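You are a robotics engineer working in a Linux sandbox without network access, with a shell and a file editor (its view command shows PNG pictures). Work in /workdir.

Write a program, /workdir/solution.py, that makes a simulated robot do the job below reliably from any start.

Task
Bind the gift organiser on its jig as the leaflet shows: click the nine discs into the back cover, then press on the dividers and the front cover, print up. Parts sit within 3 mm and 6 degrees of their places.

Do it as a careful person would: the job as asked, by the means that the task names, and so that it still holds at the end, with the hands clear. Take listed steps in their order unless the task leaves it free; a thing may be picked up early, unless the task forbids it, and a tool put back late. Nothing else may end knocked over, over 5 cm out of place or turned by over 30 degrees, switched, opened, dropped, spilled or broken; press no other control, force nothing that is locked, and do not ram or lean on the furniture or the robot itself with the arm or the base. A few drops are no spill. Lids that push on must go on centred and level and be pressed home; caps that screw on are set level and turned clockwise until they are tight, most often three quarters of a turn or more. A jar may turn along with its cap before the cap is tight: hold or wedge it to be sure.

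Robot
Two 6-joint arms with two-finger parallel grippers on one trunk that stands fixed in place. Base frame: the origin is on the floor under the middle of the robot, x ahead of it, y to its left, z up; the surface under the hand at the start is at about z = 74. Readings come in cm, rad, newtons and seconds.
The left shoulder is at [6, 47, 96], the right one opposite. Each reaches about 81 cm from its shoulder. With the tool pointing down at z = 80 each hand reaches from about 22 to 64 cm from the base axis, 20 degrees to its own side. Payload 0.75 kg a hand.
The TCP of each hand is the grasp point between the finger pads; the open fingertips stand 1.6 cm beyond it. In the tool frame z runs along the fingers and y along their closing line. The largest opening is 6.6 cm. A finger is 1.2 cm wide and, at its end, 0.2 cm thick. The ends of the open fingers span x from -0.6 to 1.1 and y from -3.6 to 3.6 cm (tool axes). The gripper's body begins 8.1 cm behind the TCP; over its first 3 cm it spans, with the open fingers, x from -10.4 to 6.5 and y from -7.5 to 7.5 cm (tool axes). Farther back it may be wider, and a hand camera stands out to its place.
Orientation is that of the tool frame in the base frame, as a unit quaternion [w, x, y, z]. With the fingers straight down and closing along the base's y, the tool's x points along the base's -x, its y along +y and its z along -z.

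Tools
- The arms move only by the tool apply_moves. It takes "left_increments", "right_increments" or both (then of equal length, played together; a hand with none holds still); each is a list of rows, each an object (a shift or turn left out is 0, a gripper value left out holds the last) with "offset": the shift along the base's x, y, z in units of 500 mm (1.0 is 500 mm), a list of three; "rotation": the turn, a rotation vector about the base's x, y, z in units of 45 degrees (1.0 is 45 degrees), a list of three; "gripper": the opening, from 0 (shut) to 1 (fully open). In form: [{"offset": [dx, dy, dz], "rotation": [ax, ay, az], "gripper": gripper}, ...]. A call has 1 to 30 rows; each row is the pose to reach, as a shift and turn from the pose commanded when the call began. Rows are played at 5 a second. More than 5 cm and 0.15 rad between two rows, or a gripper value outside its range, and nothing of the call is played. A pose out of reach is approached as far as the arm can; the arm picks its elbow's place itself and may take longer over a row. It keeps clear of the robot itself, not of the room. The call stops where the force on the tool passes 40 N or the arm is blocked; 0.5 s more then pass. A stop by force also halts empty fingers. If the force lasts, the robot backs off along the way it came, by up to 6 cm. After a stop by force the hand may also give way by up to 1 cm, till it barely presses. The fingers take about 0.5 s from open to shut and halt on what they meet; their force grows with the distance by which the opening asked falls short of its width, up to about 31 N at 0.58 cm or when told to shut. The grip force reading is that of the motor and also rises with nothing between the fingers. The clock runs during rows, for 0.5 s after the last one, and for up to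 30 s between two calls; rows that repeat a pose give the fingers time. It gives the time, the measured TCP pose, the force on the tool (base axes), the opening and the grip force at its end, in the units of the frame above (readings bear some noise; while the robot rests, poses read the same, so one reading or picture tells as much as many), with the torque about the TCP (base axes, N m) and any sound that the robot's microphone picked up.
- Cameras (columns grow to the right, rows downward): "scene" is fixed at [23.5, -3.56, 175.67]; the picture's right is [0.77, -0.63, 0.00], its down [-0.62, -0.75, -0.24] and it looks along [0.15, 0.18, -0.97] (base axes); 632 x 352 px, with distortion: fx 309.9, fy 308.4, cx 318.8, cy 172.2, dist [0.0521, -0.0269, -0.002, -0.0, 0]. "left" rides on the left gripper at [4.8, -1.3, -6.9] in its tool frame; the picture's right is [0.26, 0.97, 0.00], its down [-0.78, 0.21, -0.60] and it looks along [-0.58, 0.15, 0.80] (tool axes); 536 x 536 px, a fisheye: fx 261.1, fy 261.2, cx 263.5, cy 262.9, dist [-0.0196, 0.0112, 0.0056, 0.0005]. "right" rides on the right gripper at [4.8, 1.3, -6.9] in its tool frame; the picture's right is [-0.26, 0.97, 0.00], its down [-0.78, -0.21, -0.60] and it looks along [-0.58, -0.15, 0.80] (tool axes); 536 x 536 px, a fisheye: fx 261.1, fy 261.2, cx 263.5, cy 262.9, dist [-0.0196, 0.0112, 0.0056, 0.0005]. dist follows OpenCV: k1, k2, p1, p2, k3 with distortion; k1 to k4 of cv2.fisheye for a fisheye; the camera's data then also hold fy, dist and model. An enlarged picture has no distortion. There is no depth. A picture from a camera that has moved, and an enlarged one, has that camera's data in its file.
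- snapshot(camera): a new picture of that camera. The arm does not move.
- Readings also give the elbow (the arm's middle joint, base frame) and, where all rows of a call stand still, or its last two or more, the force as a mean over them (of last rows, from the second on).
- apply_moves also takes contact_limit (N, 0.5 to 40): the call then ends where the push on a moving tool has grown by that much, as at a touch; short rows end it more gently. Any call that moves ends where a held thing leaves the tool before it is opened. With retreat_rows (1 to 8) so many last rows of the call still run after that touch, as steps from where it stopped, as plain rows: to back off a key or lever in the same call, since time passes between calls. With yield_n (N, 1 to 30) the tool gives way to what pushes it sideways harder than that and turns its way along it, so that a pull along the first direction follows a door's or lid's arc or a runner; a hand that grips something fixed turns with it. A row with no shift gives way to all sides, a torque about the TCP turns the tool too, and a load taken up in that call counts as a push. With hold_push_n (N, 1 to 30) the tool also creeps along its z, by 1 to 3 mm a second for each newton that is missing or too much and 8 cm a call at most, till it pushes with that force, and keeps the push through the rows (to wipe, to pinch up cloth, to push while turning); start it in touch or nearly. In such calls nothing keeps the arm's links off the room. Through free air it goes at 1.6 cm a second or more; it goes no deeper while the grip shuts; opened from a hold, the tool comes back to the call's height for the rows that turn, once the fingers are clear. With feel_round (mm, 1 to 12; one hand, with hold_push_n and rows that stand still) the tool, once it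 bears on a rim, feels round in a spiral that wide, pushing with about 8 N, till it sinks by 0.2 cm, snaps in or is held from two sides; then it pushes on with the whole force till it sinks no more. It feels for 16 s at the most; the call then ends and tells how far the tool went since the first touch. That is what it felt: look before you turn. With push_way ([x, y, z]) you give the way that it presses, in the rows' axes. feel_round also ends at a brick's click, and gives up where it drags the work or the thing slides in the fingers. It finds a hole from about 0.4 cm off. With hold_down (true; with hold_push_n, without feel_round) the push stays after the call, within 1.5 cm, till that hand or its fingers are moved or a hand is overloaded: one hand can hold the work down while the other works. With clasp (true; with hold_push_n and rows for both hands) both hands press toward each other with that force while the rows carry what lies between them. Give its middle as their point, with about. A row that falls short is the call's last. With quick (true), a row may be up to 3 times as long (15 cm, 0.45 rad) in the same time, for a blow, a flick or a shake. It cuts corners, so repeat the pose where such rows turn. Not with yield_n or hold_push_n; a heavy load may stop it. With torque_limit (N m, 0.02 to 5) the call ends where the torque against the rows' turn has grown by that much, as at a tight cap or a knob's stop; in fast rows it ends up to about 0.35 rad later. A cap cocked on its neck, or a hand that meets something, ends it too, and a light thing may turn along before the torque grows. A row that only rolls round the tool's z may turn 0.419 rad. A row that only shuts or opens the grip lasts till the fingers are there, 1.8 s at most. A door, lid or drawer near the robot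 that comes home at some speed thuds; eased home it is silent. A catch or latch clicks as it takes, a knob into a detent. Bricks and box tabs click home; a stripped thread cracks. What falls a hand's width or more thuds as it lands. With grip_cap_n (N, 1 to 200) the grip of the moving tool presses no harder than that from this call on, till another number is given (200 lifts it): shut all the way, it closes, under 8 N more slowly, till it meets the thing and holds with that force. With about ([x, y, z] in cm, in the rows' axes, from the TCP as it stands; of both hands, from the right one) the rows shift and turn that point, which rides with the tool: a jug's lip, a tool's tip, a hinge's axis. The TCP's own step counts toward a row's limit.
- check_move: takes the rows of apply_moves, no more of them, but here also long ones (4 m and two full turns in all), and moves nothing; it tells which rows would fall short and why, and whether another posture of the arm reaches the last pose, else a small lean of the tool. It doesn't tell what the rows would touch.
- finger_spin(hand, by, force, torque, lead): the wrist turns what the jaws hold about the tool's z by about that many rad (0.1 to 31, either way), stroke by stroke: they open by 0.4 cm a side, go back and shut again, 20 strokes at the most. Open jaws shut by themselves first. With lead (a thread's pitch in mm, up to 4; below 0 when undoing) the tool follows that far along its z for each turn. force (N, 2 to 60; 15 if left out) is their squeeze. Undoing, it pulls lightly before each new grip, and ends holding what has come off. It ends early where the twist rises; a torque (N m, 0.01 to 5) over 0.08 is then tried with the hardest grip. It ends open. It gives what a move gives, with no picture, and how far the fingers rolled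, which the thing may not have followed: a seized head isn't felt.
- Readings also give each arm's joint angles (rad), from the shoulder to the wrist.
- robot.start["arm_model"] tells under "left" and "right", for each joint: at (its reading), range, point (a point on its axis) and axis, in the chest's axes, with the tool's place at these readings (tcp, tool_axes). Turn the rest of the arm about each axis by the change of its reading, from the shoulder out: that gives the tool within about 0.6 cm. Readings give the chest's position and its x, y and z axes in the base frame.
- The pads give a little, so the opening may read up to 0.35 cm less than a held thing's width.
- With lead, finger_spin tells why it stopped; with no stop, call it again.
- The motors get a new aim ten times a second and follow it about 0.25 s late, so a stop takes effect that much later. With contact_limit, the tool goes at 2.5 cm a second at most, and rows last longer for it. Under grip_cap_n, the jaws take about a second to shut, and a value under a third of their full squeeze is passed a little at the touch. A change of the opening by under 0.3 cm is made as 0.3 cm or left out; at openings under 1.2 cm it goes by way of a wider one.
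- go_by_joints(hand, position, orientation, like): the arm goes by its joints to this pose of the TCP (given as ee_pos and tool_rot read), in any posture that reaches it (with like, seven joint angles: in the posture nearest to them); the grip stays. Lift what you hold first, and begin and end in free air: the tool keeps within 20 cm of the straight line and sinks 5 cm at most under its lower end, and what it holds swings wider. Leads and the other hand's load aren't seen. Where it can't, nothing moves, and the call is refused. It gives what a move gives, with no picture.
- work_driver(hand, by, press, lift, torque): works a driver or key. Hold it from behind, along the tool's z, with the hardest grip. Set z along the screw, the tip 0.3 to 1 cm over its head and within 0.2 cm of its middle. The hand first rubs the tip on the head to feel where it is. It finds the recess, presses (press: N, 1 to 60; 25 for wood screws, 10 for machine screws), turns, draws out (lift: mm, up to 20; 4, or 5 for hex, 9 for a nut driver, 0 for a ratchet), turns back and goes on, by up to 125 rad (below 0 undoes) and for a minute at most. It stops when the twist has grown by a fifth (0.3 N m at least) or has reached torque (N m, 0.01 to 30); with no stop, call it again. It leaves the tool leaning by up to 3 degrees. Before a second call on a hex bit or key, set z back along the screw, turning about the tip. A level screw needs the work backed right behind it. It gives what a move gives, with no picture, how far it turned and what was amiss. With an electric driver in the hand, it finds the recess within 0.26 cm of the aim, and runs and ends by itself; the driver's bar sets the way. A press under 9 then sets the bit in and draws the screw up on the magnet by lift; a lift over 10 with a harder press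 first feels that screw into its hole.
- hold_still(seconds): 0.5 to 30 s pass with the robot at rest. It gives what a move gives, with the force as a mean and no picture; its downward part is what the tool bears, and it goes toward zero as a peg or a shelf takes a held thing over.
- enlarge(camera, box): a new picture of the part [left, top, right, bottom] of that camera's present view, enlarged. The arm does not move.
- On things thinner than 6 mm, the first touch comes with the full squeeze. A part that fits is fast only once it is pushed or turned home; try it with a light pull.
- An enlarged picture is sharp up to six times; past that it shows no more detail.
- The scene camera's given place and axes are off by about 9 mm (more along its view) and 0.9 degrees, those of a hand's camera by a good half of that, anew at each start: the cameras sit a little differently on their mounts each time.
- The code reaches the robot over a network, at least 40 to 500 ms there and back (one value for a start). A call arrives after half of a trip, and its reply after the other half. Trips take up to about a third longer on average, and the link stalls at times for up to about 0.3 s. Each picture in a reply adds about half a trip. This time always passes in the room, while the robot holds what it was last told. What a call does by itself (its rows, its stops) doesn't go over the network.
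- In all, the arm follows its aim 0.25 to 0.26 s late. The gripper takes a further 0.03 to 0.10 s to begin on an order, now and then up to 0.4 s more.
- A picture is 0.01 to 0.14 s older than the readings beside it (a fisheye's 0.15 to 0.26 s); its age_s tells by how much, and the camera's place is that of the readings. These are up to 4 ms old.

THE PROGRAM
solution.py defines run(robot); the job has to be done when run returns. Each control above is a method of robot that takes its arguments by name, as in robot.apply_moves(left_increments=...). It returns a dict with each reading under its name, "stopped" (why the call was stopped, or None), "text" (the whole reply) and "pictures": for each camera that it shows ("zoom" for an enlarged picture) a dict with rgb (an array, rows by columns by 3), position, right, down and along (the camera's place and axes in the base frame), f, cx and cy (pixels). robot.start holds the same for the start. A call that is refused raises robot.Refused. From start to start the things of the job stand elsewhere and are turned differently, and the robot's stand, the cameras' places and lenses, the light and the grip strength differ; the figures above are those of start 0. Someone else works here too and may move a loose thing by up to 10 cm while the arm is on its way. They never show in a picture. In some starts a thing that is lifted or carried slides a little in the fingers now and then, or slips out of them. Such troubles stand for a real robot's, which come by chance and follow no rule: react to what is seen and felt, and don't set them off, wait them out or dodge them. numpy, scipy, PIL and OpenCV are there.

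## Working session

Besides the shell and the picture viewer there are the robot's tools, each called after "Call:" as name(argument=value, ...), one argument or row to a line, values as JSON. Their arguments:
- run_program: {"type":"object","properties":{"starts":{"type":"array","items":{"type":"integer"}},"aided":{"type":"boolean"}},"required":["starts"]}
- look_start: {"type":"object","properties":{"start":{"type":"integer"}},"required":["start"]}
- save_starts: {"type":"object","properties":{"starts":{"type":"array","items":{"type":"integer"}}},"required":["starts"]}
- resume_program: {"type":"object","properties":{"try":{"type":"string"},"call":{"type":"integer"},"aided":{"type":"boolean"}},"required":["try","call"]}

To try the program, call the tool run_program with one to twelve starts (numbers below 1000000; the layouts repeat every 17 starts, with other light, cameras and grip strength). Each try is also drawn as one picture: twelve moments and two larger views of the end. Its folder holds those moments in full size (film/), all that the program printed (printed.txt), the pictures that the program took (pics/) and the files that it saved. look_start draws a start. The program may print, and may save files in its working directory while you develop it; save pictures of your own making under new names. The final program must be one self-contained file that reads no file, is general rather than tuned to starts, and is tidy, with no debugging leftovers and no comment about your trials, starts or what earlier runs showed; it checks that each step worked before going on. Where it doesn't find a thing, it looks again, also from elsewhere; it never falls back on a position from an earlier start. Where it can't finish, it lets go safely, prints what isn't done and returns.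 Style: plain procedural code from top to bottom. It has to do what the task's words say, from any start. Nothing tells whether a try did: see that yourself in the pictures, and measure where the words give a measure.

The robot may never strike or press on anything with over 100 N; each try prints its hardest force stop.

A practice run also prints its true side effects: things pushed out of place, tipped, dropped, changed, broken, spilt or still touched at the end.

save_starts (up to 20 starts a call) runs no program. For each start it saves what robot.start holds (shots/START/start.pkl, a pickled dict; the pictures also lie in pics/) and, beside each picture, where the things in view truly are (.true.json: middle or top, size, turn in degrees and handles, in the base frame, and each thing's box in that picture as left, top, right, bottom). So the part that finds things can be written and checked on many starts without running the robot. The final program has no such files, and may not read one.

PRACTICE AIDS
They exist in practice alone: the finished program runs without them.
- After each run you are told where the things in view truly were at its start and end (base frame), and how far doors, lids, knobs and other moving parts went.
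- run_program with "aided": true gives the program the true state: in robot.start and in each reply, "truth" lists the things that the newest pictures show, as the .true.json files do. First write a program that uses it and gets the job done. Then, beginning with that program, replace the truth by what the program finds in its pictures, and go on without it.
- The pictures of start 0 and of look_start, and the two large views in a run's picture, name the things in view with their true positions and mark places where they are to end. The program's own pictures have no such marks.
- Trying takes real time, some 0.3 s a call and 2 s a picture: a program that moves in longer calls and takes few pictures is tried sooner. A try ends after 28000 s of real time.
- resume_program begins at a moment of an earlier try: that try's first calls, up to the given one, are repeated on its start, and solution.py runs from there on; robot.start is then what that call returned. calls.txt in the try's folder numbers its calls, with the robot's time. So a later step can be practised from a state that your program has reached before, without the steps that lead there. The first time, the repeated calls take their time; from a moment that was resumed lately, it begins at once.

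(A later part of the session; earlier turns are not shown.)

```bash
cd /workdir/dev; cat sheets.py
```

```text
# ---------------------------------------------------------------- watching the sheets
# The left hand watches while the right one carries. Poses of sheets are kept in the jig's frame. The sorter's pose
# is that of a sheet in its first slot.

WATCHES = [frame([1.5, 3, 25], rz(-8) @ rx(-32) @ UPRIGHT), frame([-2, 1, 22], rx(-30) @ UPRIGHT),
           frame([5, 1, 22], rz(-16) @ rx(-30) @ UPRIGHT)]
STANDING = rx(-90)
SORTER_FLOOR = -1.37
MIDDLE = (0, -9, 0)
CORNERS = [(-10, 0, 0), (10, 0, 0)]
TINTS = {'green': [(30, 51, 32)], 'yellow': [(186, 122, 34)], 'pink': [(115, 63, 53)], 'purple': [(69, 32, 34)],
         'blue': [(38, 47, 61)], 'floral': [(160, 115, 93), (110, 40, 27)]}


def watch(first=0):
    """Take the left hand to where it overlooks the jig and the sorter, and measure its camera against the jig."""
    for pose in WATCHES[first:] + WATCHES[:first]:
        go('left', as_read('left', state['jig'] @ pose), grip=6.6, rest=2)
        pic, C = look('left')
        C = C @ state['jig']
        model = np.vstack([jig_outline(eye_of(C), state['seated'], not state['bound']), jig_far_outline()])
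        start, _ = search_pose(pic, C, model[::3], [4, 4, 4, 0.5, 0.5, 0.5], pose[:3, 3])
        fits = [fit_outline([(pic, C)], model, np.eye(4), [5, 5, 5, 0.5, 0.5, 0.5], [4, 3, 2, 2], pose[:3, 3], guess)
                for guess in (inv(C) @ start, state['watched'])]
        T, on = max(fits, key=lambda f: f[1].mean())
        P('watch', vec(frame(-pose[:3, 3]) @ T @ frame(pose[:3, 3])), on.mean())  #D
        save('watch', (pic, C @ T, model, on, C))  #D
        if on.mean() > (0.38 if holds_sheet() else 0.55):
            state['watched'], pic['eye'] = T, C @ T
            return pic
    return None


def glance():
    """A further picture from the watching hand, with its camera from the jig."""
    pic, C = look('left')
    C = C @ state['jig'] @ state['watched']
    model = jig_outline(eye_of(C), state['seated'], False)
    T, _ = fit_outline([(pic, C)], model, np.eye(4), [0.15, 0.15, 0.15, 0.05, 0.05, 0.05], [3, 2], eye_of(C))
    P('glance', vec(T))  #D
    pic['eye'] = C @ T
    return pic


def fit_sheet(pic, name, guess, spread, pivot):
    """The pose of a sheet near guess in a picture of the watching hand, and the share of its outline that shows there.

    The cover's label and border show only where a flower touches them, so less is asked of it."""
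    model, eye = face_outline(name), pic['eye']
    start, _ = search_pose(pic, eye @ guess, model[::3], spread, pivot)
    S, on = fit_outline([(pic, eye)], model, guess, 1.5 * np.array(spread), [3, 2, 2], pivot, inv(eye) @ start)
    P('sheet', name, vec(S), on.mean(), vec(frame(-np.array(pivot)) @ inv(guess) @ S @ frame(pivot)))  #D
    save('sheet', (pic, eye, S, name, on, guess, spread, pivot))  #D
    return S, on.mean() / (0.76 if name == 'floral' else 1)


def sweep_sheet(pic, name, guesses, shifts):
    """The best of these guesses at a sheet's pose, each tried with all these shifts."""
    found = [best_shift(pic, pic['eye'] @ guess, face_outline(name, 0.8), shifts, 2.5) + (guess,) for guess in guesses]
    step, _, guess = max(found, key=lambda f: f[1])
    return guess @ frame(step)


def see_sheet(pic, name, guess, spread, pivot):
    """The pose of a sheet near guess, or None. Where it doesn't show clearly, the search widens."""
    S, shown = fit_sheet(pic, name, guess, spread, pivot)
    if shown < 0.74:
        turned = [guess @ frame(pivot, rz(a)) @ frame(-np.array(pivot)) for a in span(24, 2)]
        guess = sweep_sheet(pic, name, turned, lattice(span(4, 0.3), span(4, 0.3), [0]))
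        S, shown = max((S, shown), fit_sheet(pic, name, guess, [3, 3, 1.5, 0.4, 0.4, 0.6], MIDDLE), key=lambda f: f[1])
    return S if shown > 0.63 else None


def in_slot(sorter, slot):
    return sorter @ frame([0, 0, -slot * SLOT_PITCH])


def upright(S):
    """The pose nearest to S of a sheet that stands in the sorter."""
    return frame(np.r_[carry(S, MIDDLE)[:2], SORTER_FLOOR], rz(np.degrees(np.arctan2(S[1, 0], S[0, 0]))) @ STANDING)


def see_sorter(pic):
    """Measure the sorter by its foremost sheet: where it was last, else anywhere beside the jig."""
    slot = min(state['slots'], default=0)
    name = state['slots'].get(slot)
    spread, shown = [1, 2, 0.4, 0.5, 0.2, 0.5], 0
    if state['sorter'] is not None:
        S, shown = fit_sheet(pic, name, in_slot(state['sorter'], slot), spread, MIDDLE)
    if shown < 0.68:
        guesses = [frame([0, -42, SORTER_FLOOR], rz(yaw) @ STANDING) for yaw in span(36, 6)]
        T = sweep_sheet(pic, name, guesses, lattice(span(24, 0.4), [0], span(20, 0.5)))
        for _ in range(3):
            T, clear = fit_sheet(pic, name, upright(T), spread, MIDDLE)
        if clear > shown + 0.06:
            S, shown = T, clear
    if shown < 0.6:
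        return False
    state['sorter'] = in_slot(upright(S), -slot)
    return True


def name_slots(pic):
    """Tell the sheets in the sorter apart by the colours of the strips and tabs that show over one another."""
    strip = lattice(span(10.5, 0.2), [-17.72], [0.35])
    corners = pixels(pic, carry(pic['eye'], np.vstack([carry(in_slot(state['sorter'], slot), strip) for slot in (0, 5)])))
    box = np.clip(np.r_[corners.min(0) - 15, corners.max(0) + 15], 0, pic['rgb'].shape[0] - 1)
    zoom = state['robot'].enlarge(camera='left', box=[int(b) for b in box])['pictures']['zoom']
    eye = inv(camera_frame(zoom)) @ camera_frame(pic) @ pic['eye']

    def shades(slot, points):
        return np.log(colours(zoom, pixels(zoom, carry(eye @ in_slot(state['sorter'], slot), points)))[:, :3] + 8)

    tints = {name: np.log(np.array(TINTS[name]) + 8) for name in ORDER}
    light = np.mean([np.median(shades(k, strip), 0) - tints[name].mean(0) for k, name in enumerate(ORDER)], 0)
    likeness = np.zeros((6, 6))
    for slot, k in np.ndindex(6, 6):
        a, b, _ = min(fore_edge(ORDER[k]), key=lambda piece: piece[2])
        for points in (strip, lattice(np.linspace(a, b, 40), [-18.3, -18.7], [0.35])):
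            apart = (shades(slot, points) - light)[:, None] - tints[ORDER[k]]
            likeness[slot, k] += np.exp(-(apart.var(2) / 0.1 ** 2 + apart.mean(2) ** 2 / 0.5 ** 2).min(1)).mean() / 2
    slots, names = linear_sum_assignment(-likeness)
    P('likeness\n', likeness)  #D
    save('names', (zoom, eye, state['sorter']))  #D
    if likeness[slots, names].mean() > 0.3:
        state['slots'] = {int(slot): ORDER[k] for slot, k in zip(slots, names)}
    return bool(state['slots'])


def find_sorter():
    for first in range(len(WATCHES)):
        pic = watch(first)
        if pic and see_sorter(pic) and (state['slots'] or name_slots(pic)):
            return True
        state['sorter'] = None
    return False


# ---------------------------------------------------------------- taking a sheet

PEEKS = [frame([0, 4.5, -8]), frame([0, -4.5, -8]), frame([1, 6, -10])]
INCLINE = 58


def grip_on(name):
    """The tool on a sheet: by the corner nearest the robot, with the fingers pointing at the sheet's middle."""
    half, width = sheet_size(name)
    return frame([3.75 - half, 1.3 - width, 0], rz(-45) @ rx(90) @ DOWN)


def for_right(T):
    """A pose in the jig's frame, in the right arm's world."""
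    return frame(state['offset']) @ state['jig'] @ T


def see_corner(slot):
    """Measure the sorter with the right camera. Returns the pose of the sheet in this slot, or None."""
    pic, C = look('right')
    guess, p = for_right(state['sorter']), tool('right')[:3, 3]
    pivot = carry(inv(guess), p)

    def model(slots):
        return np.vstack([rim_outline(state['slots'][k], k, eye_of(C @ guess), k == min(state['slots'])) for k in slots])

    near = [k for k in state['slots'] if abs(k - slot + 0.5) < 4]
    spread = np.array([1.5, 1.5, 1.5, 0.5, 0.3, 0.5] if state['bound'] else [3, 3, 3, 0.8, 0.5, 0.8])
    start, _ = search_pose(pic, C @ guess, model(near)[::2], spread, pivot, 4000)
    T, on = fit_outline([(pic, C)], model(near), guess, spread, [4, 3, 2, 2], pivot, inv(C) @ start)
    S, own = fit_outline([(pic, C)], model([slot]), T, [1, 0.1, 0.1, 0.02, 0.02, 0.05], [8, 5, 3, 2], (0, 0, -slot * SLOT_PITCH))
    P('corner', vec(frame(-pivot) @ inv(guess) @ T @ frame(pivot)), on.mean(), 'lean', vec(inv(T) @ S)[0], own.mean())  #D
    save('corner', (pic, C, guess, T, S, model(near), model([slot]), dict(state['slots']), slot, pivot))  #D
    if own.mean() < 0.3:
        return None
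    E = guess[:3, :3] @ T[:3, :3].T
    level = frame(p, E) @ frame(-p)
    state['skew']['right'] = E @ state['skew']['right']
    state['offset'] = state['offset'] + (level @ T)[:3, 3] - guess[:3, 3]
    return in_slot(level @ S, slot)


def holds_sheet():
    """Shut on nothing, the fingers meet, and their motor presses less."""
    return opening('right') < 0.5 and (opening('right') > 0.015 or state['reply']['right_gripper_force'] > state['idle'] + 6)


def sorter_stays():
    before = state['sorter']
    return see_sorter(glance()) and np.abs(carry(before, CORNERS) - carry(state['sorter'], CORNERS)).max() < 1.5


def lift_sheet(S, grip, height):
    """Draw the held sheet up out of its slit, and lean it back toward the slope at which it is laid."""
    def raised(h):
        return as_read('right', above(S, h) @ frame(axes=rx(np.clip(2.2 * (h - 5), 0, 7))) @ grip)

    go('right', raised(3), pace=1.0, rest=0)
    if holds_sheet():
        play('right', [gap(tool('right'), raised(h)) for h in np.linspace(3, height, 8)[1:]], **slip())
    P('lifted', vec(inv(raised(height)) @ tool('right')))  #D


def take_sheet(name, attempt):
    """Lift a sheet out of the sorter. Tells whether the hand then holds it."""
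    slot = next(k for k, n in state['slots'].items() if n == name)
    grip = grip_on(name)
    peek = as_read('right', for_right(in_slot(state['sorter'], slot)) @ grip @ PEEKS[attempt % len(PEEKS)])
    go('right', above(peek, 3), grip=6.6)
    go('right', peek, rest=2)
    S = see_corner(slot) if sorter_stays() else None
    if S is None:
        go('right', above(peek, 10))
        return False
    goal = as_read('right', S @ grip)
    jaws = (3.0, 2.1, 1.5)[(slot - 1 in state['slots']) + (slot + 1 in state['slots'])]
    go('right', goal @ frame([0, 0, -7.5]), grip=jaws)
    for back in (5.5, 3, 1.2, 0):
        stage = goal @ frame([0, 0, -back])
        go('right', stage, rest=2, pace=1.0)
        if back > 5:
            trim('right', stage, (0.3, 0.12))
        P('stage', vec(inv(stage) @ tool('right')))  #D
        if push('right') > 14:
            break
    if push('right') <= 14 and sorter_stays():
        set_grip('right', 0)
    if not holds_sheet():
        set_grip('right', jaws)
        go('right', goal @ frame([0, 0, -7.5]), pace=1.5)
        go('right', above(goal, 15))
        return False
    lift_sheet(S, grip, 26 if slot > min(state['slots']) else 21.5)
    if not holds_sheet():
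        return False
    del state['slots'][slot]
    return True


# ---------------------------------------------------------------- laying a sheet on the discs

def stack():
    """The height of the top of what is bound."""
    return 0.12 + 0.2 * len(state['bound'])


def inclined(height):
    return frame([0, SPINE, height], rx(-INCLINE))


def see_held(name, guess, spread):
    """The pose of the sheet in the right hand, if need be from other viewpoints, or None."""
    for n in range(len(WATCHES)):
        pic = holds_sheet() and (watch(n) if n else glance())
        S = see_sheet(pic, name, guess, spread, grip_on(name)[:3, 3]) if pic else None
        if S is not None:
            return S
    return None


def steer(name, S, goal, pace=1.0):
    """Move the held sheet from S to goal, and measure where it has got to."""
    before = tool('right')
    go('right', for_right(goal) @ inv(for_right(S)) @ before, rest=2, pace=pace)
    guess = inv(for_right(np.eye(4))) @ tool('right') @ inv(before) @ for_right(S)
    return see_held(name, guess, [1, 1, 1, 0.3, 0.3, 0.3])


def astray(S, goal):
    """How far the spine is off: along itself, and at its worse end across and in height."""
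    return np.abs(carry(S, CORNERS) - carry(goal, CORNERS)).max(0)


def set_on_discs(name):
    """Carry the held sheet to the jig, and lower its spine between the discs. Returns its pose, or None."""
    grip = grip_on(name)
    hover = as_read('right', for_right(inclined(7)) @ grip)
    go('right', frame([hover[0, 3], state['jig'][1, 3] - 22, tool('right')[2, 3] - 1], hover[:3, :3]), rest=0)
    if holds_sheet():
        go('right', hover, rest=2)
    S = see_held(name, inclined(7), [4, 4, 4, 0.8, 0.8, 0.8])
    seat = max(0.9, stack() + 0.15)
    for _ in range(3):
        for height in (4.2, 3.2, 2.9, 2.8, 2.7, 2.7, 2.7):
            if S is None:
                return None
            if S[2, 3] < 3.5 and (astray(S, inclined(S[2, 3])) < (0.18, 0.35, 0.35)).all():
                break
            S = steer(name, S, inclined(height))
        for height in (1.9, seat + 0.2, seat):
            if S is not None and S[2, 3] > seat + 0.35 and (height > 1.8 or push('right') < 10):
                S = steer(name, S, inclined(height), 0.4)
        if S is None or (S[2, 3] < seat + 0.6 and (astray(S, inclined(S[2, 3])) < (0.5, 0.7, 0.5)).all()):
            return S
        S = steer(name, S, inclined(4.5))
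    return None


def let_down(name, S):
    """Open the fingers and let the sheet's free edge ride down the lower one, which keeps steep to clear the sorter.

    The finger slides toward the edge's middle as far as the tab lets it: a sheet borne at a corner slews off the discs.
    It bears the sheet as long as it can, since one that falls far skids away from them."""
    grip, start = grip_on(name), tool('right')
    width = sheet_size(name)[1] + (name == ORDER[0])
    slide = np.clip(tab_start(name) + 5.4, 0, 6.5)
    hinge = carry(S, [grip[0, 3], 0, 0])
    steep = np.degrees(np.arctan2(-S[2, 1], S[1, 1]))

    def slope(degrees):
        return rx(-degrees) @ [0, -1, 0]

    def jaws(u):
        return min(1.0 + 14 * u, 3.8)

    def pose(u):
        lean = steep + (74 - steep) * u
        foot = hinge + u * (np.array([hinge[0], SPINE, stack() + 0.2]) - hinge)
        rests = foot + width * slope(steep + (13 - steep) * u) + [slide * min(u / 0.55, 1), 0, 0]
        on_finger = (width + grip[1, 3] + 1.7) * (1 - u ** 2)
        place = rests + (1.7 - on_finger) * slope(lean) + jaws(u) / 2 * (rx(-lean) @ [0, 0, 1])
        return frame(start[:3, 3] + place - carry(S, grip[:3, 3]), rx(steep - lean) @ start[:3, :3])

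    set_grip('right', jaws(0))
    stages = np.linspace(0, 0.95, 20)[1:]
    play('right', [gap(start, pose(u)) for u in np.r_[stages, stages[-1], stages[-1]]], grip=[jaws(u) for u in stages])
    P('laid', vec(inv(pose(0.95)) @ tool('right')))  #D


def see_sloping(pic, name):
    """The pose of the sheet whose free edge still rests on the finger, or None."""
    spread = [4, 2, 3, 0.4, 0.7, 0.4]
    fits = [fit_sheet(pic, name, above(home(), 0.1) @ frame(axes=rx(-a)), spread, (0, 0, 0)) for a in (0, 12, 20)]
    S, shown = max(fits, key=lambda f: f[1])
    return S if shown > 0.7 and S[2, 1] < -0.12 else None


def slip_off(name):
    """Draw the finger from under the sheet's edge in short jerks. Returns the pose of the sheet, or None.

    A sheet that clings to the pad and comes along is pushed back and raised a little, which loosens it."""
    for _ in range(7):
        pic = glance()
        S = see_sloping(pic, name)
        if S is None:
            return see_laid(pic, name)
        drawn = min(SPINE - S[1, 3], 1.2)
        P('sloping', vec(S))  #D
        if drawn > 0.15:
            set_grip('right', opening('right') - 2 * drawn)
            go('right', frame([0, 0.2, 0.7]) @ tool('right'), pace=0.4, rest=2)
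        if opening('right') < 5.8:
            set_grip('right', opening('right') + 1.4)
        else:
            go('right', frame([0, -0.6, 0.3]) @ tool('right'), pace=0.7, rest=2)
    return None


def withdraw():
    """Take the right hand straight up and then back over the sorter."""
    T, jig = tool('right'), state['jig'][:3, 3]
    go('right', frame(np.r_[T[:2, 3], jig[2] + 29], T[:3, :3]), rest=0)
    go('right', frame(jig + [-10, -31, 33], T[:3, :3]), rest=0, grip=6.6)


# ---------------------------------------------------------------- pressing a sheet home

def home():
    return frame([0, SPINE, stack() + 0.1])


def see_laid(pic, name):
    """The pose of the sheet that lies loose on the jig, or None."""
    S = see_sheet(pic, name, above(home(), 0.2), [3, 1, 2, 0.4, 0.4, 0.15], (0, 0, 0))
    if S is not None and (astray(S, home()) < (0.5, 0.5, 0.8)).all() and abs(S[2, 1]) < 0.07:
        S, _ = fit_outline([(pic, pic['eye'])], label_outline(name, 0.1), home(), [0.3, 0.1, 3, 0.5, 0.5, 0.03], [3, 2, 2], (0, 0, 0), S)
        P('flat', vec(S))  #D
    return S


def stroke(S, spot, spine):
    """Push a sheet by a point on its face till its spine lies at that y. Two fingers turn one that is askew."""
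    yaw = np.arctan2(S[1, 0], S[0, 0])
    way = (carry(frame([0, spine, 0]), spot) - carry(S, spot)) * [1, 1, 0]
    snaps, level = state['snaps'], np.array([1, 1, 0, 0, 0, 1])
    touch_down(S @ frame(spot), 6.6 if abs(yaw) > 0.09 else 0, 12)
    lean_on('left', 6, 0.25)
    goal = frame(tool('left')[:3, 3] + way, turn([0, 0, -yaw]) @ tool('left')[:3, :3])
    ahead = np.zeros(6)
    for _ in range(4):
        before = tool('left')
        step = gap(before, goal) * level
        if step[:3] @ way < 0.15 * np.linalg.norm(way) or np.linalg.norm(ahead[:3]) > 2.0 or state['snaps'] > snaps:
            break
        shift('left', step, pace=0.15, rest=2, hold_push_n=3)
        ahead += step - gap(before, tool('left')) * level
    shift('left', [0, 0, 7], pace=1.0, lead=-ahead)


def flick(S):
    """Send a sheet between the discs with one quick stroke."""
    spot = (0, -17.5, 0)
    way = (carry(frame([0, SPINE, 0]), spot) - carry(S, spot)) * [1, 1, 0]
    touch_down(S @ frame(spot), 0, 12)
    lean_on('left', 6, 0.25)
    play('left', [np.r_[10 * way / np.linalg.norm(way), 0, 0, 0]] * 2, quick=True)
    shift('left', [0, -1, 7], pace=1.0)


def slide_sheet(S, run_up):
    """Stroke a sheet toward its place. One that is askew is first drawn back from the discs and squared.

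    A spine that has left the discs may catch on the sheet below; a run-up carries it over."""
    spine = carry(S, CORNERS)[:, 1]
    square = abs(S[0, 3]) < 0.38 and np.ptp(spine) < 1.1 and spine.max() < 0.1
    if square and spine.min() > -1.3:
        stroke(S, (0, -10.5, 0), SPINE + 0.3)
    elif square and not run_up:
        stroke(S, (0, -16.5, 0), SPINE + 0.3)
    elif square and -4 < S[1, 3] < -2.4:
        flick(S)
    else:
        stroke(S, (0, -12, 0), -3.6 if run_up else -2.8)


def press_on(name, S):
    """Square the laid sheet with the discs and press it home. Tells whether it clicked."""
    snaps, pressed = state['snaps'], False
    for attempt in range(18):
        if S is not None:
            pressed = not pressed and (astray(S, home())[:2] < 0.2 + 0.02 * attempt).all()
            if pressed:
                press_at(S @ frame([1.3, -2.75, 0]))
            else:
                slide_sheet(S, attempt % 8 > 1)
            ptruth(name)  #D
            if state['snaps'] > snaps:
                return True
        pic = watch(attempt % len(WATCHES) if S is None else 0)
        S = pic and see_laid(pic, name)
    return False


def bind_sheet(name):
    """Take a sheet from the sorter, lay it on the discs and press it home. Tells whether it is bound."""
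    P('=====', name, state['reply']['clock'])  #D
    save_state()  #D
    if not any(find_sorter() and take_sheet(name, attempt) for attempt in range(5)):
        return False
    snaps = state['snaps']
    S = set_on_discs(name)
    ptruth(name)  #D
    if holds_sheet():
        if S is None:
            S = inclined(2.6)
            go('right', as_read('right', for_right(S) @ grip_on(name)), rest=2, pace=1.0)
        let_down(name, S)
        S = slip_off(name)
    withdraw()
    ptruth(name)  #D
    return state['snaps'] > snaps or press_on(name, S)
```

```bash
cd /workdir/dev; cat head.py vis.py vis2.py
```

```text
"""Bind the gift organiser on its jig.

The left hand clicks the nine discs into the back cover. Then, sheet by sheet, the right hand takes a sheet from the
sorter and lays it on the discs while the left camera watches, and the left hand presses it home. Things are measured
by fitting their outlines to the pictures of the hand cameras. Lengths are in cm.
"""
import numpy as np
import cv2
from scipy.optimize import linear_sum_assignment
from scipy.spatial.transform import Rotation


# ---------------------------------------------------------------- geometry

def turn(vector):
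    return Rotation.from_rotvec(np.asarray(vector, float)).as_matrix()


def turn_of(matrix):
    return Rotation.from_matrix(matrix[:3, :3]).as_rotvec()


def rx(degrees):
    return turn([np.radians(degrees), 0, 0])


def ry(degrees):
    return turn([0, np.radians(degrees), 0])


def rz(degrees):
    return turn([0, 0, np.radians(degrees)])


def frame(place=(0, 0, 0), axes=None):
    T = np.eye(4)
    T[:3, 3] = place
    if axes is not None:
        T[:3, :3] = axes
    return T


def inv(T):
    return frame(-T[:3, :3].T @ T[:3, 3], T[:3, :3].T)


def carry(T, points):
    return np.asarray(points, float) @ T[:3, :3].T + T[:3, 3]


def camera_frame(pic):
    axes = np.column_stack([pic['right'], pic['down'], pic['along']])
    return frame(pic['position'], Rotation.from_matrix(axes).as_matrix())


def tool_frame(reply, hand):
    w, x, y, z = reply[hand + '_tool_rot']
    return frame(reply[hand + '_ee_pos'], Rotation.from_quat([x, y, z, w]).as_matrix())


def pixels(pic, points):
    """Pixels of points given in the camera's own axes."""
    x, y, z = points[..., 0], points[..., 1], points[..., 2]
    model = pic.get('model')
    if model == 'fisheye':
        k = pic['dist']
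        r = np.maximum(np.hypot(x, y), 1e-9)
        a = np.arctan2(r, z)
        a2 = a * a
        s = a * (1 + a2 * (k[0] + a2 * (k[1] + a2 * (k[2] + a2 * k[3])))) / r
        s = np.where(a < 1.3, s, 1e3)
        x, y = x * s, y * s
    else:
        z = np.maximum(z, 1e-3)
        x, y = x / z, y / z
        if pic.get('dist') is not None:
            k1, k2, p1, p2, k3 = pic['dist']
            r2 = np.minimum(x * x + y * y, 2.0)
            s = 1 + r2 * (k1 + r2 * (k2 + r2 * k3))
            x, y = (x * s + 2 * p1 * x * y + p2 * (r2 + 2 * x * x),
                    y * s + p1 * (r2 + 2 * y * y) + 2 * p2 * x * y)
    return np.stack([pic['cx'] + pic['f'] * x, pic['cy'] + pic.get('fy', pic['f']) * y], -1)


def in_view(pic, uv, margin=2):
    h, w = pic['rgb'].shape[:2]
    ok = (uv[..., 0] > margin) & (uv[..., 0] < w - 1 - margin) & (uv[..., 1] > margin) & (uv[..., 1] < h - 1 - margin)
    if pic.get('model') == 'fisheye':
        ok &= np.hypot(uv[..., 0] - pic['cx'], uv[..., 1] - pic['cy']) < 1.06 * pic['f'] - margin
    return ok


def colours(pic, uv):
    """Red, green and blue at these pixels, and how golden they are whatever the light."""
    if 'float' not in pic:
        rgb = np.asarray(pic['rgb'], np.float32)
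        pic['float'] = np.dstack([rgb, 700 * (rgb[..., 1] - rgb[..., 2]) / (rgb.sum(2) + 40)])
    flat = uv.reshape(-1, uv.shape[-2], 2).astype(np.float32)
    out = cv2.remap(pic['float'], flat, None, cv2.INTER_LINEAR, borderMode=cv2.BORDER_REPLICATE)
    return out.reshape(uv.shape[:-1] + (4,))


# ---------------------------------------------------------------- fitting outlines to a picture

RED, GREEN, BLUE, GOLD = np.eye(4)
BRIGHT = 0.58 * (RED + GREEN + BLUE)
WOOD = 0.8 * RED - 0.5 * BLUE
ANY = np.zeros(4)


def edge(a, b, side, contrast=BRIGHT, step=0.25):
    """Rows of point, direction, side and the change of colour expected toward that side."""
    a, b = np.asarray(a, float), np.asarray(b, float)
    length = np.linalg.norm(b - a)
    n = max(1, int(round(length / step)))
    points = a + np.outer((np.arange(n) + 0.5) / n, b - a)
    return np.hstack([points, np.tile(np.r_[(b - a) / length, side, contrast], (n, 1))])


def edge_profiles(pic, T, model, reach):
    """For each model point: its pixel, the outline's normal there, and the edge strength along that normal."""
    P = carry(T, model[:, :3])
    uv = pixels(pic, P)
    along = pixels(pic, P + 0.01 * model[:, 3:6] @ T[:3, :3].T) - uv
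    along /= np.maximum(np.linalg.norm(along, axis=1, keepdims=True), 1e-9)
    normal = along[:, ::-1] * [1, -1]
    side = pixels(pic, P + 0.01 * model[:, 6:9] @ T[:3, :3].T) - uv
    normal *= np.where((side * normal).sum(1) < 0, -1, 1)[:, None]
    s = np.arange(-2 * int(reach) - 4, 2 * int(reach) + 5) / 2
    grid = uv[:, None] + s[None, :, None] * normal[:, None]
    profile = sum(colours(pic, grid + k * along[:, None]) for k in (-1.5, -0.5, 0.5, 1.5)) / 4
    change = (profile[:, 4:] + profile[:, 3:-1] - profile[:, 1:-3] - profile[:, :-4]) / 2
    strength = np.where(model[:, 9:].any(1)[:, None], np.einsum('nsc,nc->ns', change, model[:, 9:]),
                        np.linalg.norm(change[..., :3], axis=2))
    strength = np.where(in_view(pic, grid[:, 2:-2]), strength, 0)
    if 'hidden' in pic:
        at = np.clip(np.round(grid[:, 2:-2]).astype(int), 0, np.array(pic['hidden'].shape[::-1]) - 1)
        strength = np.where(pic['hidden'][at[..., 1], at[..., 0]], 0, strength)
    return uv, normal, s[2:-2], strength


def find_edges(pic, T, model, reach, least=12):
    uv, normal, s, strength = edge_profiles(pic, T, model, reach)
    mid = strength[:, 1:-1]
    peak = (mid >= strength[:, :-2]) & (mid > strength[:, 2:]) & (strength[:, :-2] > 0) & (strength[:, 2:] > 0)
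    score = np.where(peak & (mid > least), np.sqrt(np.maximum(mid, 0)) * np.exp(-(s[1:-1] / reach) ** 2), 0)
    i, n = score.argmax(1) + 1, np.arange(len(model))
    a, b, c = strength[n, i - 1], strength[n, i], strength[n, i + 1]
    shift = s[i] + 0.25 * (a - c) / np.minimum(a - 2 * b + c, -1e-6)
    weight = np.where(score.max(1) > 0, np.clip(b / 50, 0.2, 1), 0)
    return uv, normal, np.where(weight > 0, shift, 0), weight


def fit_outline(views, model, T0, spread, reaches, pivot=(0, 0, 0), start=None):
    """Refine a thing's pose T so that its outline meets the edges in views, a list of (picture, camera from world).

    spread: how far T0 may be off (degrees about, then cm along, the thing's axes at pivot). Returns the pose and,
    for each view and point, whether an edge lies on it."""
    P = frame(pivot)
    sigma = np.r_[np.radians(spread[:3]), spread[3:]]
    T = T0 if start is None else start
    for reach in reaches:
        M = model(T) if callable(model) else model
        D = inv(T0 @ P) @ T @ P
        x = np.r_[turn_of(D), D[:3, 3]]
        rows, shifts, weights = [], [], []
        for pic, C in views:
            uv, normal, shift, weight = find_edges(pic, C @ T, M, reach)
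            J = np.empty((len(M), 6))
            for k, d in enumerate(np.eye(6) * 1e-4):
                nudged = C @ T @ P @ frame(d[3:], turn(d[:3])) @ inv(P)
                J[:, k] = ((pixels(pic, carry(nudged, M[:, :3])) - uv) * normal).sum(1) / 1e-4
            rows.append(np.where(weight[:, None] > 0, J, 0))
            shifts.append(shift)
            weights.append(weight)
        J, shift, weight = np.vstack(rows), np.concatenate(shifts), np.concatenate(weights)
        d = np.zeros(6)
        for width in np.geomspace(reach, max(reach / 6, 0.5), 8):
            w = weight / (1 + ((shift - J @ d) / width) ** 2) ** 2 / max(width, 1.0) ** 2
            d = np.linalg.solve(J.T @ (w[:, None] * J) + np.diag(sigma ** -2.0), J.T @ (w * shift) - x / sigma ** 2)
        T = T @ P @ frame(d[3:], turn(d[:3])) @ inv(P)
    return T, ((weight > 0) & (np.abs(shift - J @ d) < 1.0)).reshape(len(views), -1)


def best_shift(pic, T, model, shifts, gap=2.0):
    """The shift of the model (in its own axes) at which its outline shows the most contrast, and that contrast."""
    _, normal, _, _ = edge_profiles(pic, T, model, 1)
    signed = model[:, 9:].any(1)
    scores = []
    for part in np.array_split(shifts, 1 + len(shifts) * len(model) // 200000):
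        uv = pixels(pic, carry(T, model[None, :, :3] + part[:, None]))
        change = colours(pic, uv + gap * normal) - colours(pic, uv - gap * normal)
        strength = np.where(signed, np.einsum('snc,nc->sn', change, model[:, 9:]), np.linalg.norm(change[..., :3], axis=2))
        scores.append(np.where(in_view(pic, uv), np.tanh(strength / 50), 0).mean(1))
    scores = np.concatenate(scores)
    return shifts[scores.argmax()], scores.max()


def contrast_at(pic, T, model, normal, moves, pivot, gap):
    """How much contrast the outline shows after each of these moves (turn about pivot, then shift; its own axes)."""
    turned = np.einsum('sij,nj->sni', turn(moves[:, :3]), model[:, :3] - pivot) + (pivot + moves[:, None, 3:])
    uv = pixels(pic, carry(T, turned))
    change = colours(pic, uv + gap * normal) - colours(pic, uv - gap * normal)
    strength = np.where(model[:, 9:].any(1), np.einsum('snc,nc->sn', change, model[:, 9:]), np.linalg.norm(change[..., :3], axis=2))
    return np.where(in_view(pic, uv), np.tanh(strength / 50), 0).mean(1)


def search_pose(pic, T, model, spread, pivot, count=2400):
    """The pose near T at which the outline shows the most contrast: the best of many tries breed the next ones."""
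    rng = np.random.default_rng(0)
    pivot = np.asarray(pivot, float)
    sigma = np.r_[np.radians(spread[:3]), spread[3:]]
    _, normal, _, _ = edge_profiles(pic, T, model, 1)
    moves = rng.normal(size=(3 * count, 6)) * sigma
    for n, gap in enumerate((5, 4, 3, 2.5, 2, 1.5)):
        scores = contrast_at(pic, T, model, normal, moves, pivot, gap) - 0.004 * ((moves / sigma) ** 2).sum(1)
        best = moves[np.argsort(-scores)[:count // 40]]
        young = best[rng.integers(len(best), size=count)] + rng.normal(size=(count, 6)) * sigma * 0.35 * 0.7 ** n
        moves = np.vstack([best, young])
    return T @ frame(pivot + best[0, 3:], turn(best[0, :3])) @ frame(-pivot), scores.max()


def lattice(*axes):
    return np.stack(np.meshgrid(*axes, indexing='ij'), -1).reshape(-1, len(axes))


def span(half, step):
    n = int(round(half / step))
    return np.arange(-n, n + 1) * step


# ---------------------------------------------------------------- the fingers

def finger_outline(width):
    parts = []
    for s in (-1, 1):
        front, back = np.array([0.82, s * (width / 2 + 0.166), 1.6]), np.array([-0.157, s * width / 2, 1.6])
        up_front, up_back = np.array([0.204, s * 0.419, -1]), np.array([-0.348, s * 0.091, -1])
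        parts += [edge(back + [0.15, 0, 0], back + [0.85, 0, 0], (0, 0, 1), step=0.07),
                  edge(front + 0.2 * up_front, front + 2.2 * up_front, (0, 0, 1), step=0.14),
                  edge(back + 0.2 * up_back, back + 2.7 * up_back, (0, 0, 1), step=0.16)]
    return np.vstack(parts)


def fit_fingers(pic, nominal, width):
    """Where the tool truly is in the camera's axes, from the outline of its open fingers."""
    model = finger_outline(width)
    shift, _ = best_shift(pic, nominal, model, lattice(span(1.5, 0.15), span(1.35, 0.15), span(1.5, 0.3)), gap=3)
    T, on = fit_outline([(pic, np.eye(4))], model, nominal, [0.15, 0.15, 0.15, 0.6, 0.6, 0.6], [6, 4, 3, 2],
                        pivot=inv(nominal)[:3, 3], start=nominal @ frame(shift))
    return T, on.mean()


# ---------------------------------------------------------------- discs and their holder
# A disc's frame has x along its axis. The holder's has its origin on its top, and x along the discs' axes.

RADIUS = 1.6
HALF_THICK = 0.35
SEATS = [np.array([7.0 * i, 5.2 * j, 0.7]) for j in (-1, 0, 1) for i in (-1, 0, 1)]


def disc_outline(centre, eye, lowest, step=0.2):
    """The outline of an upright disc as seen from eye, without what lies under the height lowest."""
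    rounding = 0.25
    ray = (centre - eye) / np.linalg.norm(centre - eye)
    e1 = np.cross(ray, [1, 0, 0])
    e1 /= np.linalg.norm(e1)
    angles = np.linspace(0, 2 * np.pi, 240)[:, None]
    out = np.cos(angles) * e1 + np.sin(angles) * np.cross(ray, e1)
    for _ in range(3):
        radial = out * [0, 1, 1]
        radial /= np.maximum(np.linalg.norm(radial, axis=1, keepdims=True), 1e-9)
        P = centre + (RADIUS - rounding) * radial + (HALF_THICK - rounding) * np.sign(out) * [1, 0, 0] + rounding * out
        rays = (P - eye) / np.linalg.norm(P - eye, axis=1, keepdims=True)
        out = out - (out * rays).sum(1, keepdims=True) * rays
        out /= np.linalg.norm(out, axis=1, keepdims=True)
    flat = np.diff(P, axis=0)
    flat -= np.outer(flat @ ray, ray)
    way = np.r_[0, np.cumsum(np.linalg.norm(flat, axis=1))]
    at = np.arange(step / 2, way[-1], step)
    P, out = (np.column_stack([np.interp(at, way, a[:, k]) for k in range(3)]) for a in (P, out))
    along = np.cross(out, P - eye)
    along /= np.linalg.norm(along, axis=1, keepdims=True)
    return np.hstack([P, along, out, np.tile(-GOLD, (len(P), 1))])[P[:, 2] > lowest]


def slot_outline(x, y):
    parts = [edge((x + s * 0.39, y - 1.45, 0), (x + s * 0.39, y + 1.45, 0), (s, 0, 0), RED, 0.35) for s in (-1, 1)]
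    parts += [edge((x - 0.27, y + s * 1.6, 0), (x + 0.27, y + s * 1.6, 0), (0, s, 0), RED, 0.18) for s in (-1, 1)]
    return np.vstack(parts)


def holder_outline(eye, full):
    """The holder's rim, with discs in the seats listed in full and the other slots empty."""
    parts = [disc_outline(seat, eye, 0.2, 0.45) if k in full else slot_outline(*seat[:2]) for k, seat in enumerate(SEATS)]
    corners = np.array([[10, 8, 0], [-10, 8, 0], [-10, -8, 0], [10, -8, 0], [10, 8, 0]], float)
    for a, b in zip(corners[:-1], corners[1:]):
        inward = np.cross([0, 0, 1], b - a) / np.linalg.norm(b - a)
        side_shows = (eye - a) @ inward < 0
        parts.append(edge(a, b, inward, BRIGHT if side_shows else WOOD, 0.3))
    return np.vstack(parts)


# ---------------------------------------------------------------- the jig
# Its frame: the origin in the middle pocket, on the wood; x along the spine, y away from the cover, z up.

PITCH = 2.54
SPINE = -0.45
POCKETS = [np.array([k * PITCH, 0, 0.6]) for k in range(-4, 5)]


def jig_outline(eye, seated, bare=True):
    """The jig with discs in the pockets listed in seated; with bare, the back cover's edges too."""
    parts = [edge((-13.4, 2.74, 0), (13.4, 2.74, 0), (0, -1, 0), WOOD, 0.5)]
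    for k, centre in enumerate(POCKETS):
        x = centre[0]
        if k in seated:
            disc = disc_outline(centre, eye, 0.3, 0.3)
            ground = disc[:, 1] + (disc[:, 1] - eye[1]) * disc[:, 2] / (eye[2] - disc[:, 2])
            parts.append(disc[ground > SPINE + 0.2])
        else:
            parts.append(edge((x - 0.25, 1.6, 0), (x + 0.25, 1.6, 0), (0, 1, 0), RED, 0.17))
            for s in (-1, 1):
                parts.append(edge((x + s * 0.395, -0.2, 0), (x + s * 0.395, 1.45, 0), (s, 0, 0), RED, 0.27))
                parts.append(edge((x + s * 0.14, -1.19, 0.12), (x + s * 0.3, -1.19, 0.12), (0, 1, 0), RED))
        if k < 8 and bare:
            parts.append(edge((x + 0.6, SPINE, 0.12), (x + 1.94, SPINE, 0.12), (0, 1, 0), GREEN, 0.45))
    for s in (-1, 1):
        parts.append(edge((s * 13.69, 2.4, 0), (s * 13.69, -4, 0), (-s, 0, 0), WOOD, 0.45))
        if bare:
            parts.append(edge((s * 12.09, -1, 0.1), (s * 12.09, -19, 0.1), (s, 0, 0), GREEN, 0.6))
    return np.vstack(parts)


def jig_far_outline():
    """The jig's sides and the fence opposite the pockets."""
    parts = [edge((s * 13.69, -4, 0), (s * 13.69, -18.5, 0), (-s, 0, 0), WOOD, 0.45) for s in (-1, 1)]
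    return np.vstack(parts + [edge((-11.5, -20.85, 1.83), (11.5, -20.85, 1.83), (0, 1, 0), RED, 0.45),
                              edge((-11.5, -19.55, 1.3), (11.5, -19.55, 1.3), (0, -1, 0), BRIGHT, 0.7)])


# ---------------------------------------------------------------- searching the table

CELL = 0.4


def table_map(pic, C, xs, ys, z):
    """The table from above, as whether each cell is wooden or red, and whether it is red."""
    cells = lattice(xs, ys, [z]).reshape(len(xs), len(ys), 3)
    uv = pixels(pic, carry(C, cells))
    r, g, b, _ = np.moveaxis(colours(pic, uv), -1, 0)
    tint = np.dstack([g - b, r - g]) / (r + g + b + 30)[..., None]
    seen = in_view(pic, uv) & (r + g + b > 170)
    tint -= np.median(tint[seen], axis=0) if seen.any() else 0
    tint = np.clip((tint - (0.006, 0.07)) / (0.022, 0.08), 0, 1) * seen[..., None]
    return np.dstack([tint.max(2), tint[..., 1]]).astype(np.float32)


def search_table(pic, C, pattern, z, from_y):
    """The pose on the table at which a pattern of boxes (x, y, half sizes, tint) matches best, and how well."""
    offsets = span(np.linalg.norm(np.abs(pattern[0][:2]) + pattern[0][2:4]), CELL)
    xs, ys = np.arange(25 + offsets[0], 65 - offsets[0], CELL), np.arange(from_y + offsets[0], 55 - offsets[0], CELL)
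    tint = table_map(pic, C, xs, ys, z)
    best = (-1, None)
    for yaw in span(40, 4):
        local = lattice(offsets, offsets) @ rz(yaw)[:2, :2]
        template = np.zeros((len(local), 2), np.float32)
        mask = np.zeros((len(local), 2), np.float32)
        for box in pattern:
            inside = (np.abs(local - box[:2]) < box[2:4]).all(1)
            template[inside], mask[inside] = box[4:], 1
        shape = (len(offsets), len(offsets), 2)
        match = cv2.matchTemplate(tint, template.reshape(shape), cv2.TM_CCOEFF_NORMED, mask=mask.reshape(shape))
        match = np.where(np.isfinite(match) & (match <= 1), match, 0)
        i, j = np.unravel_index(match.argmax(), match.shape)
        if match[i, j] > best[0]:
            best = (match[i, j], frame([xs[i] - offsets[0], ys[j] - offsets[0], z], rz(yaw)))
    return best[1], best[0]


JIG_PATTERN = [(0, -9.7, 16, 14.5, 0, 0), (0, -9.7, 13.7, 12.5, 1, 0), (0, -9.95, 12.1, 9.5, 1, 1)]
HOLDER_PATTERN = [(0, 0, 12.5, 10.5, 0, 0), (0, 0, 10, 8, 1, 0)]


# ---------------------------------------------------------------- the sheets
# A sheet's frame: the origin in the middle of its spine; x along the spine, the sheet toward -y, its print toward z.

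ORDER = ['green', 'yellow', 'pink', 'purple', 'blue', 'floral']
SLOT_PITCH = 3.0


def sheet_size(name):
    """Half the length of the spine, and the width without the tab."""
    return (12.05, 19.0) if name == 'floral' else (11.75, 18.0)


def tab_start(name):
    """Where a sheet's tab begins. The tabs step along the free edge in the order of binding."""
    return -11.4 + 4.56 * ORDER.index(name)


def fore_edge(name):
    """The pieces of the edge opposite the spine, as from x, to x and y."""
    half, width = sheet_size(name)
    if name not in ORDER[:5]:
        return [(0.5 - half, half - 0.5, -width)]
    tab = tab_start(name)
    pieces = [(0.5 - half, tab - 0.3, -width), (tab + 0.5, tab + 4.1, -width - 1), (tab + 4.9, half - 0.5, -width)]
    return [p for p in pieces if p[1] > p[0]]


def box_outline(left, right, near, far, contrast, step):
    """A rectangle on a sheet's face, with the change of colour expected toward its inside."""
    parts = [edge((x, near - 0.4, 0.1), (x, far + 0.4, 0.1), (s, 0, 0), contrast, step) for x, s in ((left, 1), (right, -1))]
    parts += [edge((left + 0.4, y, 0.1), (right - 0.4, y, 0.1), (0, s, 0), contrast, step) for y, s in ((near, -1), (far, 1))]
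    return np.vstack(parts)


def label_outline(name, step):
    return box_outline(*((-2.55, 3.8, -4.33, -15.6) if name == 'floral' else (-1.5, 2.55, -4.1, -14.65)), BRIGHT, step)


def face_outline(name, step=0.35):
    """A sheet seen from its printed side: its edges and its label, and on the cover the border of the print."""
    half, width = sheet_size(name)
    if name == 'floral':
        parts = [box_outline(-half, half, 0, -width, BRIGHT, step),
                 box_outline(0.37 - half, half - 0.37, -1.32, 0.37 - width, -BRIGHT, step)]
    else:
        parts = [edge((0.5 - half, 0, 0.1), (half - 0.5, 0, 0.1), (0, 1, 0), ANY, step)]
        parts += [edge((a, y, 0.1), (b, y, 0.1), (0, 1, 0), ANY, step) for a, b, y in fore_edge(name)]
        parts += [edge((s * half, -0.5, 0.1), (s * half, 0.5 - width, 0.1), (1, 0, 0), ANY, step) for s in (-1, 1)]
    return np.vstack(parts + [label_outline(name, step / 2)])


def rim_outline(name, slot, eye, far_end):
    """The cut edges of a sheet that stands in a slot of the sorter, seen from beside and above it."""
    half, width = sheet_size(name)
    middle = -slot * SLOT_PITCH
    toward = np.sign(eye[2] - middle)
    parts = []
    for z, contrast in ((middle - 0.1 * toward, ANY), (middle + 0.1 * toward, BRIGHT)):
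        parts.append(edge((-half, -4, z), (-half, 0.5 - width, z), (0, 0, -toward), contrast, 0.5))
        parts += [edge((a, y, z), (b, y, z), (0, 0, -toward), contrast, 0.7) for a, b, y in fore_edge(name)]
    if far_end:
        parts.append(edge((half, -4, middle), (half, 0.5 - width, middle), (1, 0, 0), ANY, 0.7))
    return np.vstack(parts)
```

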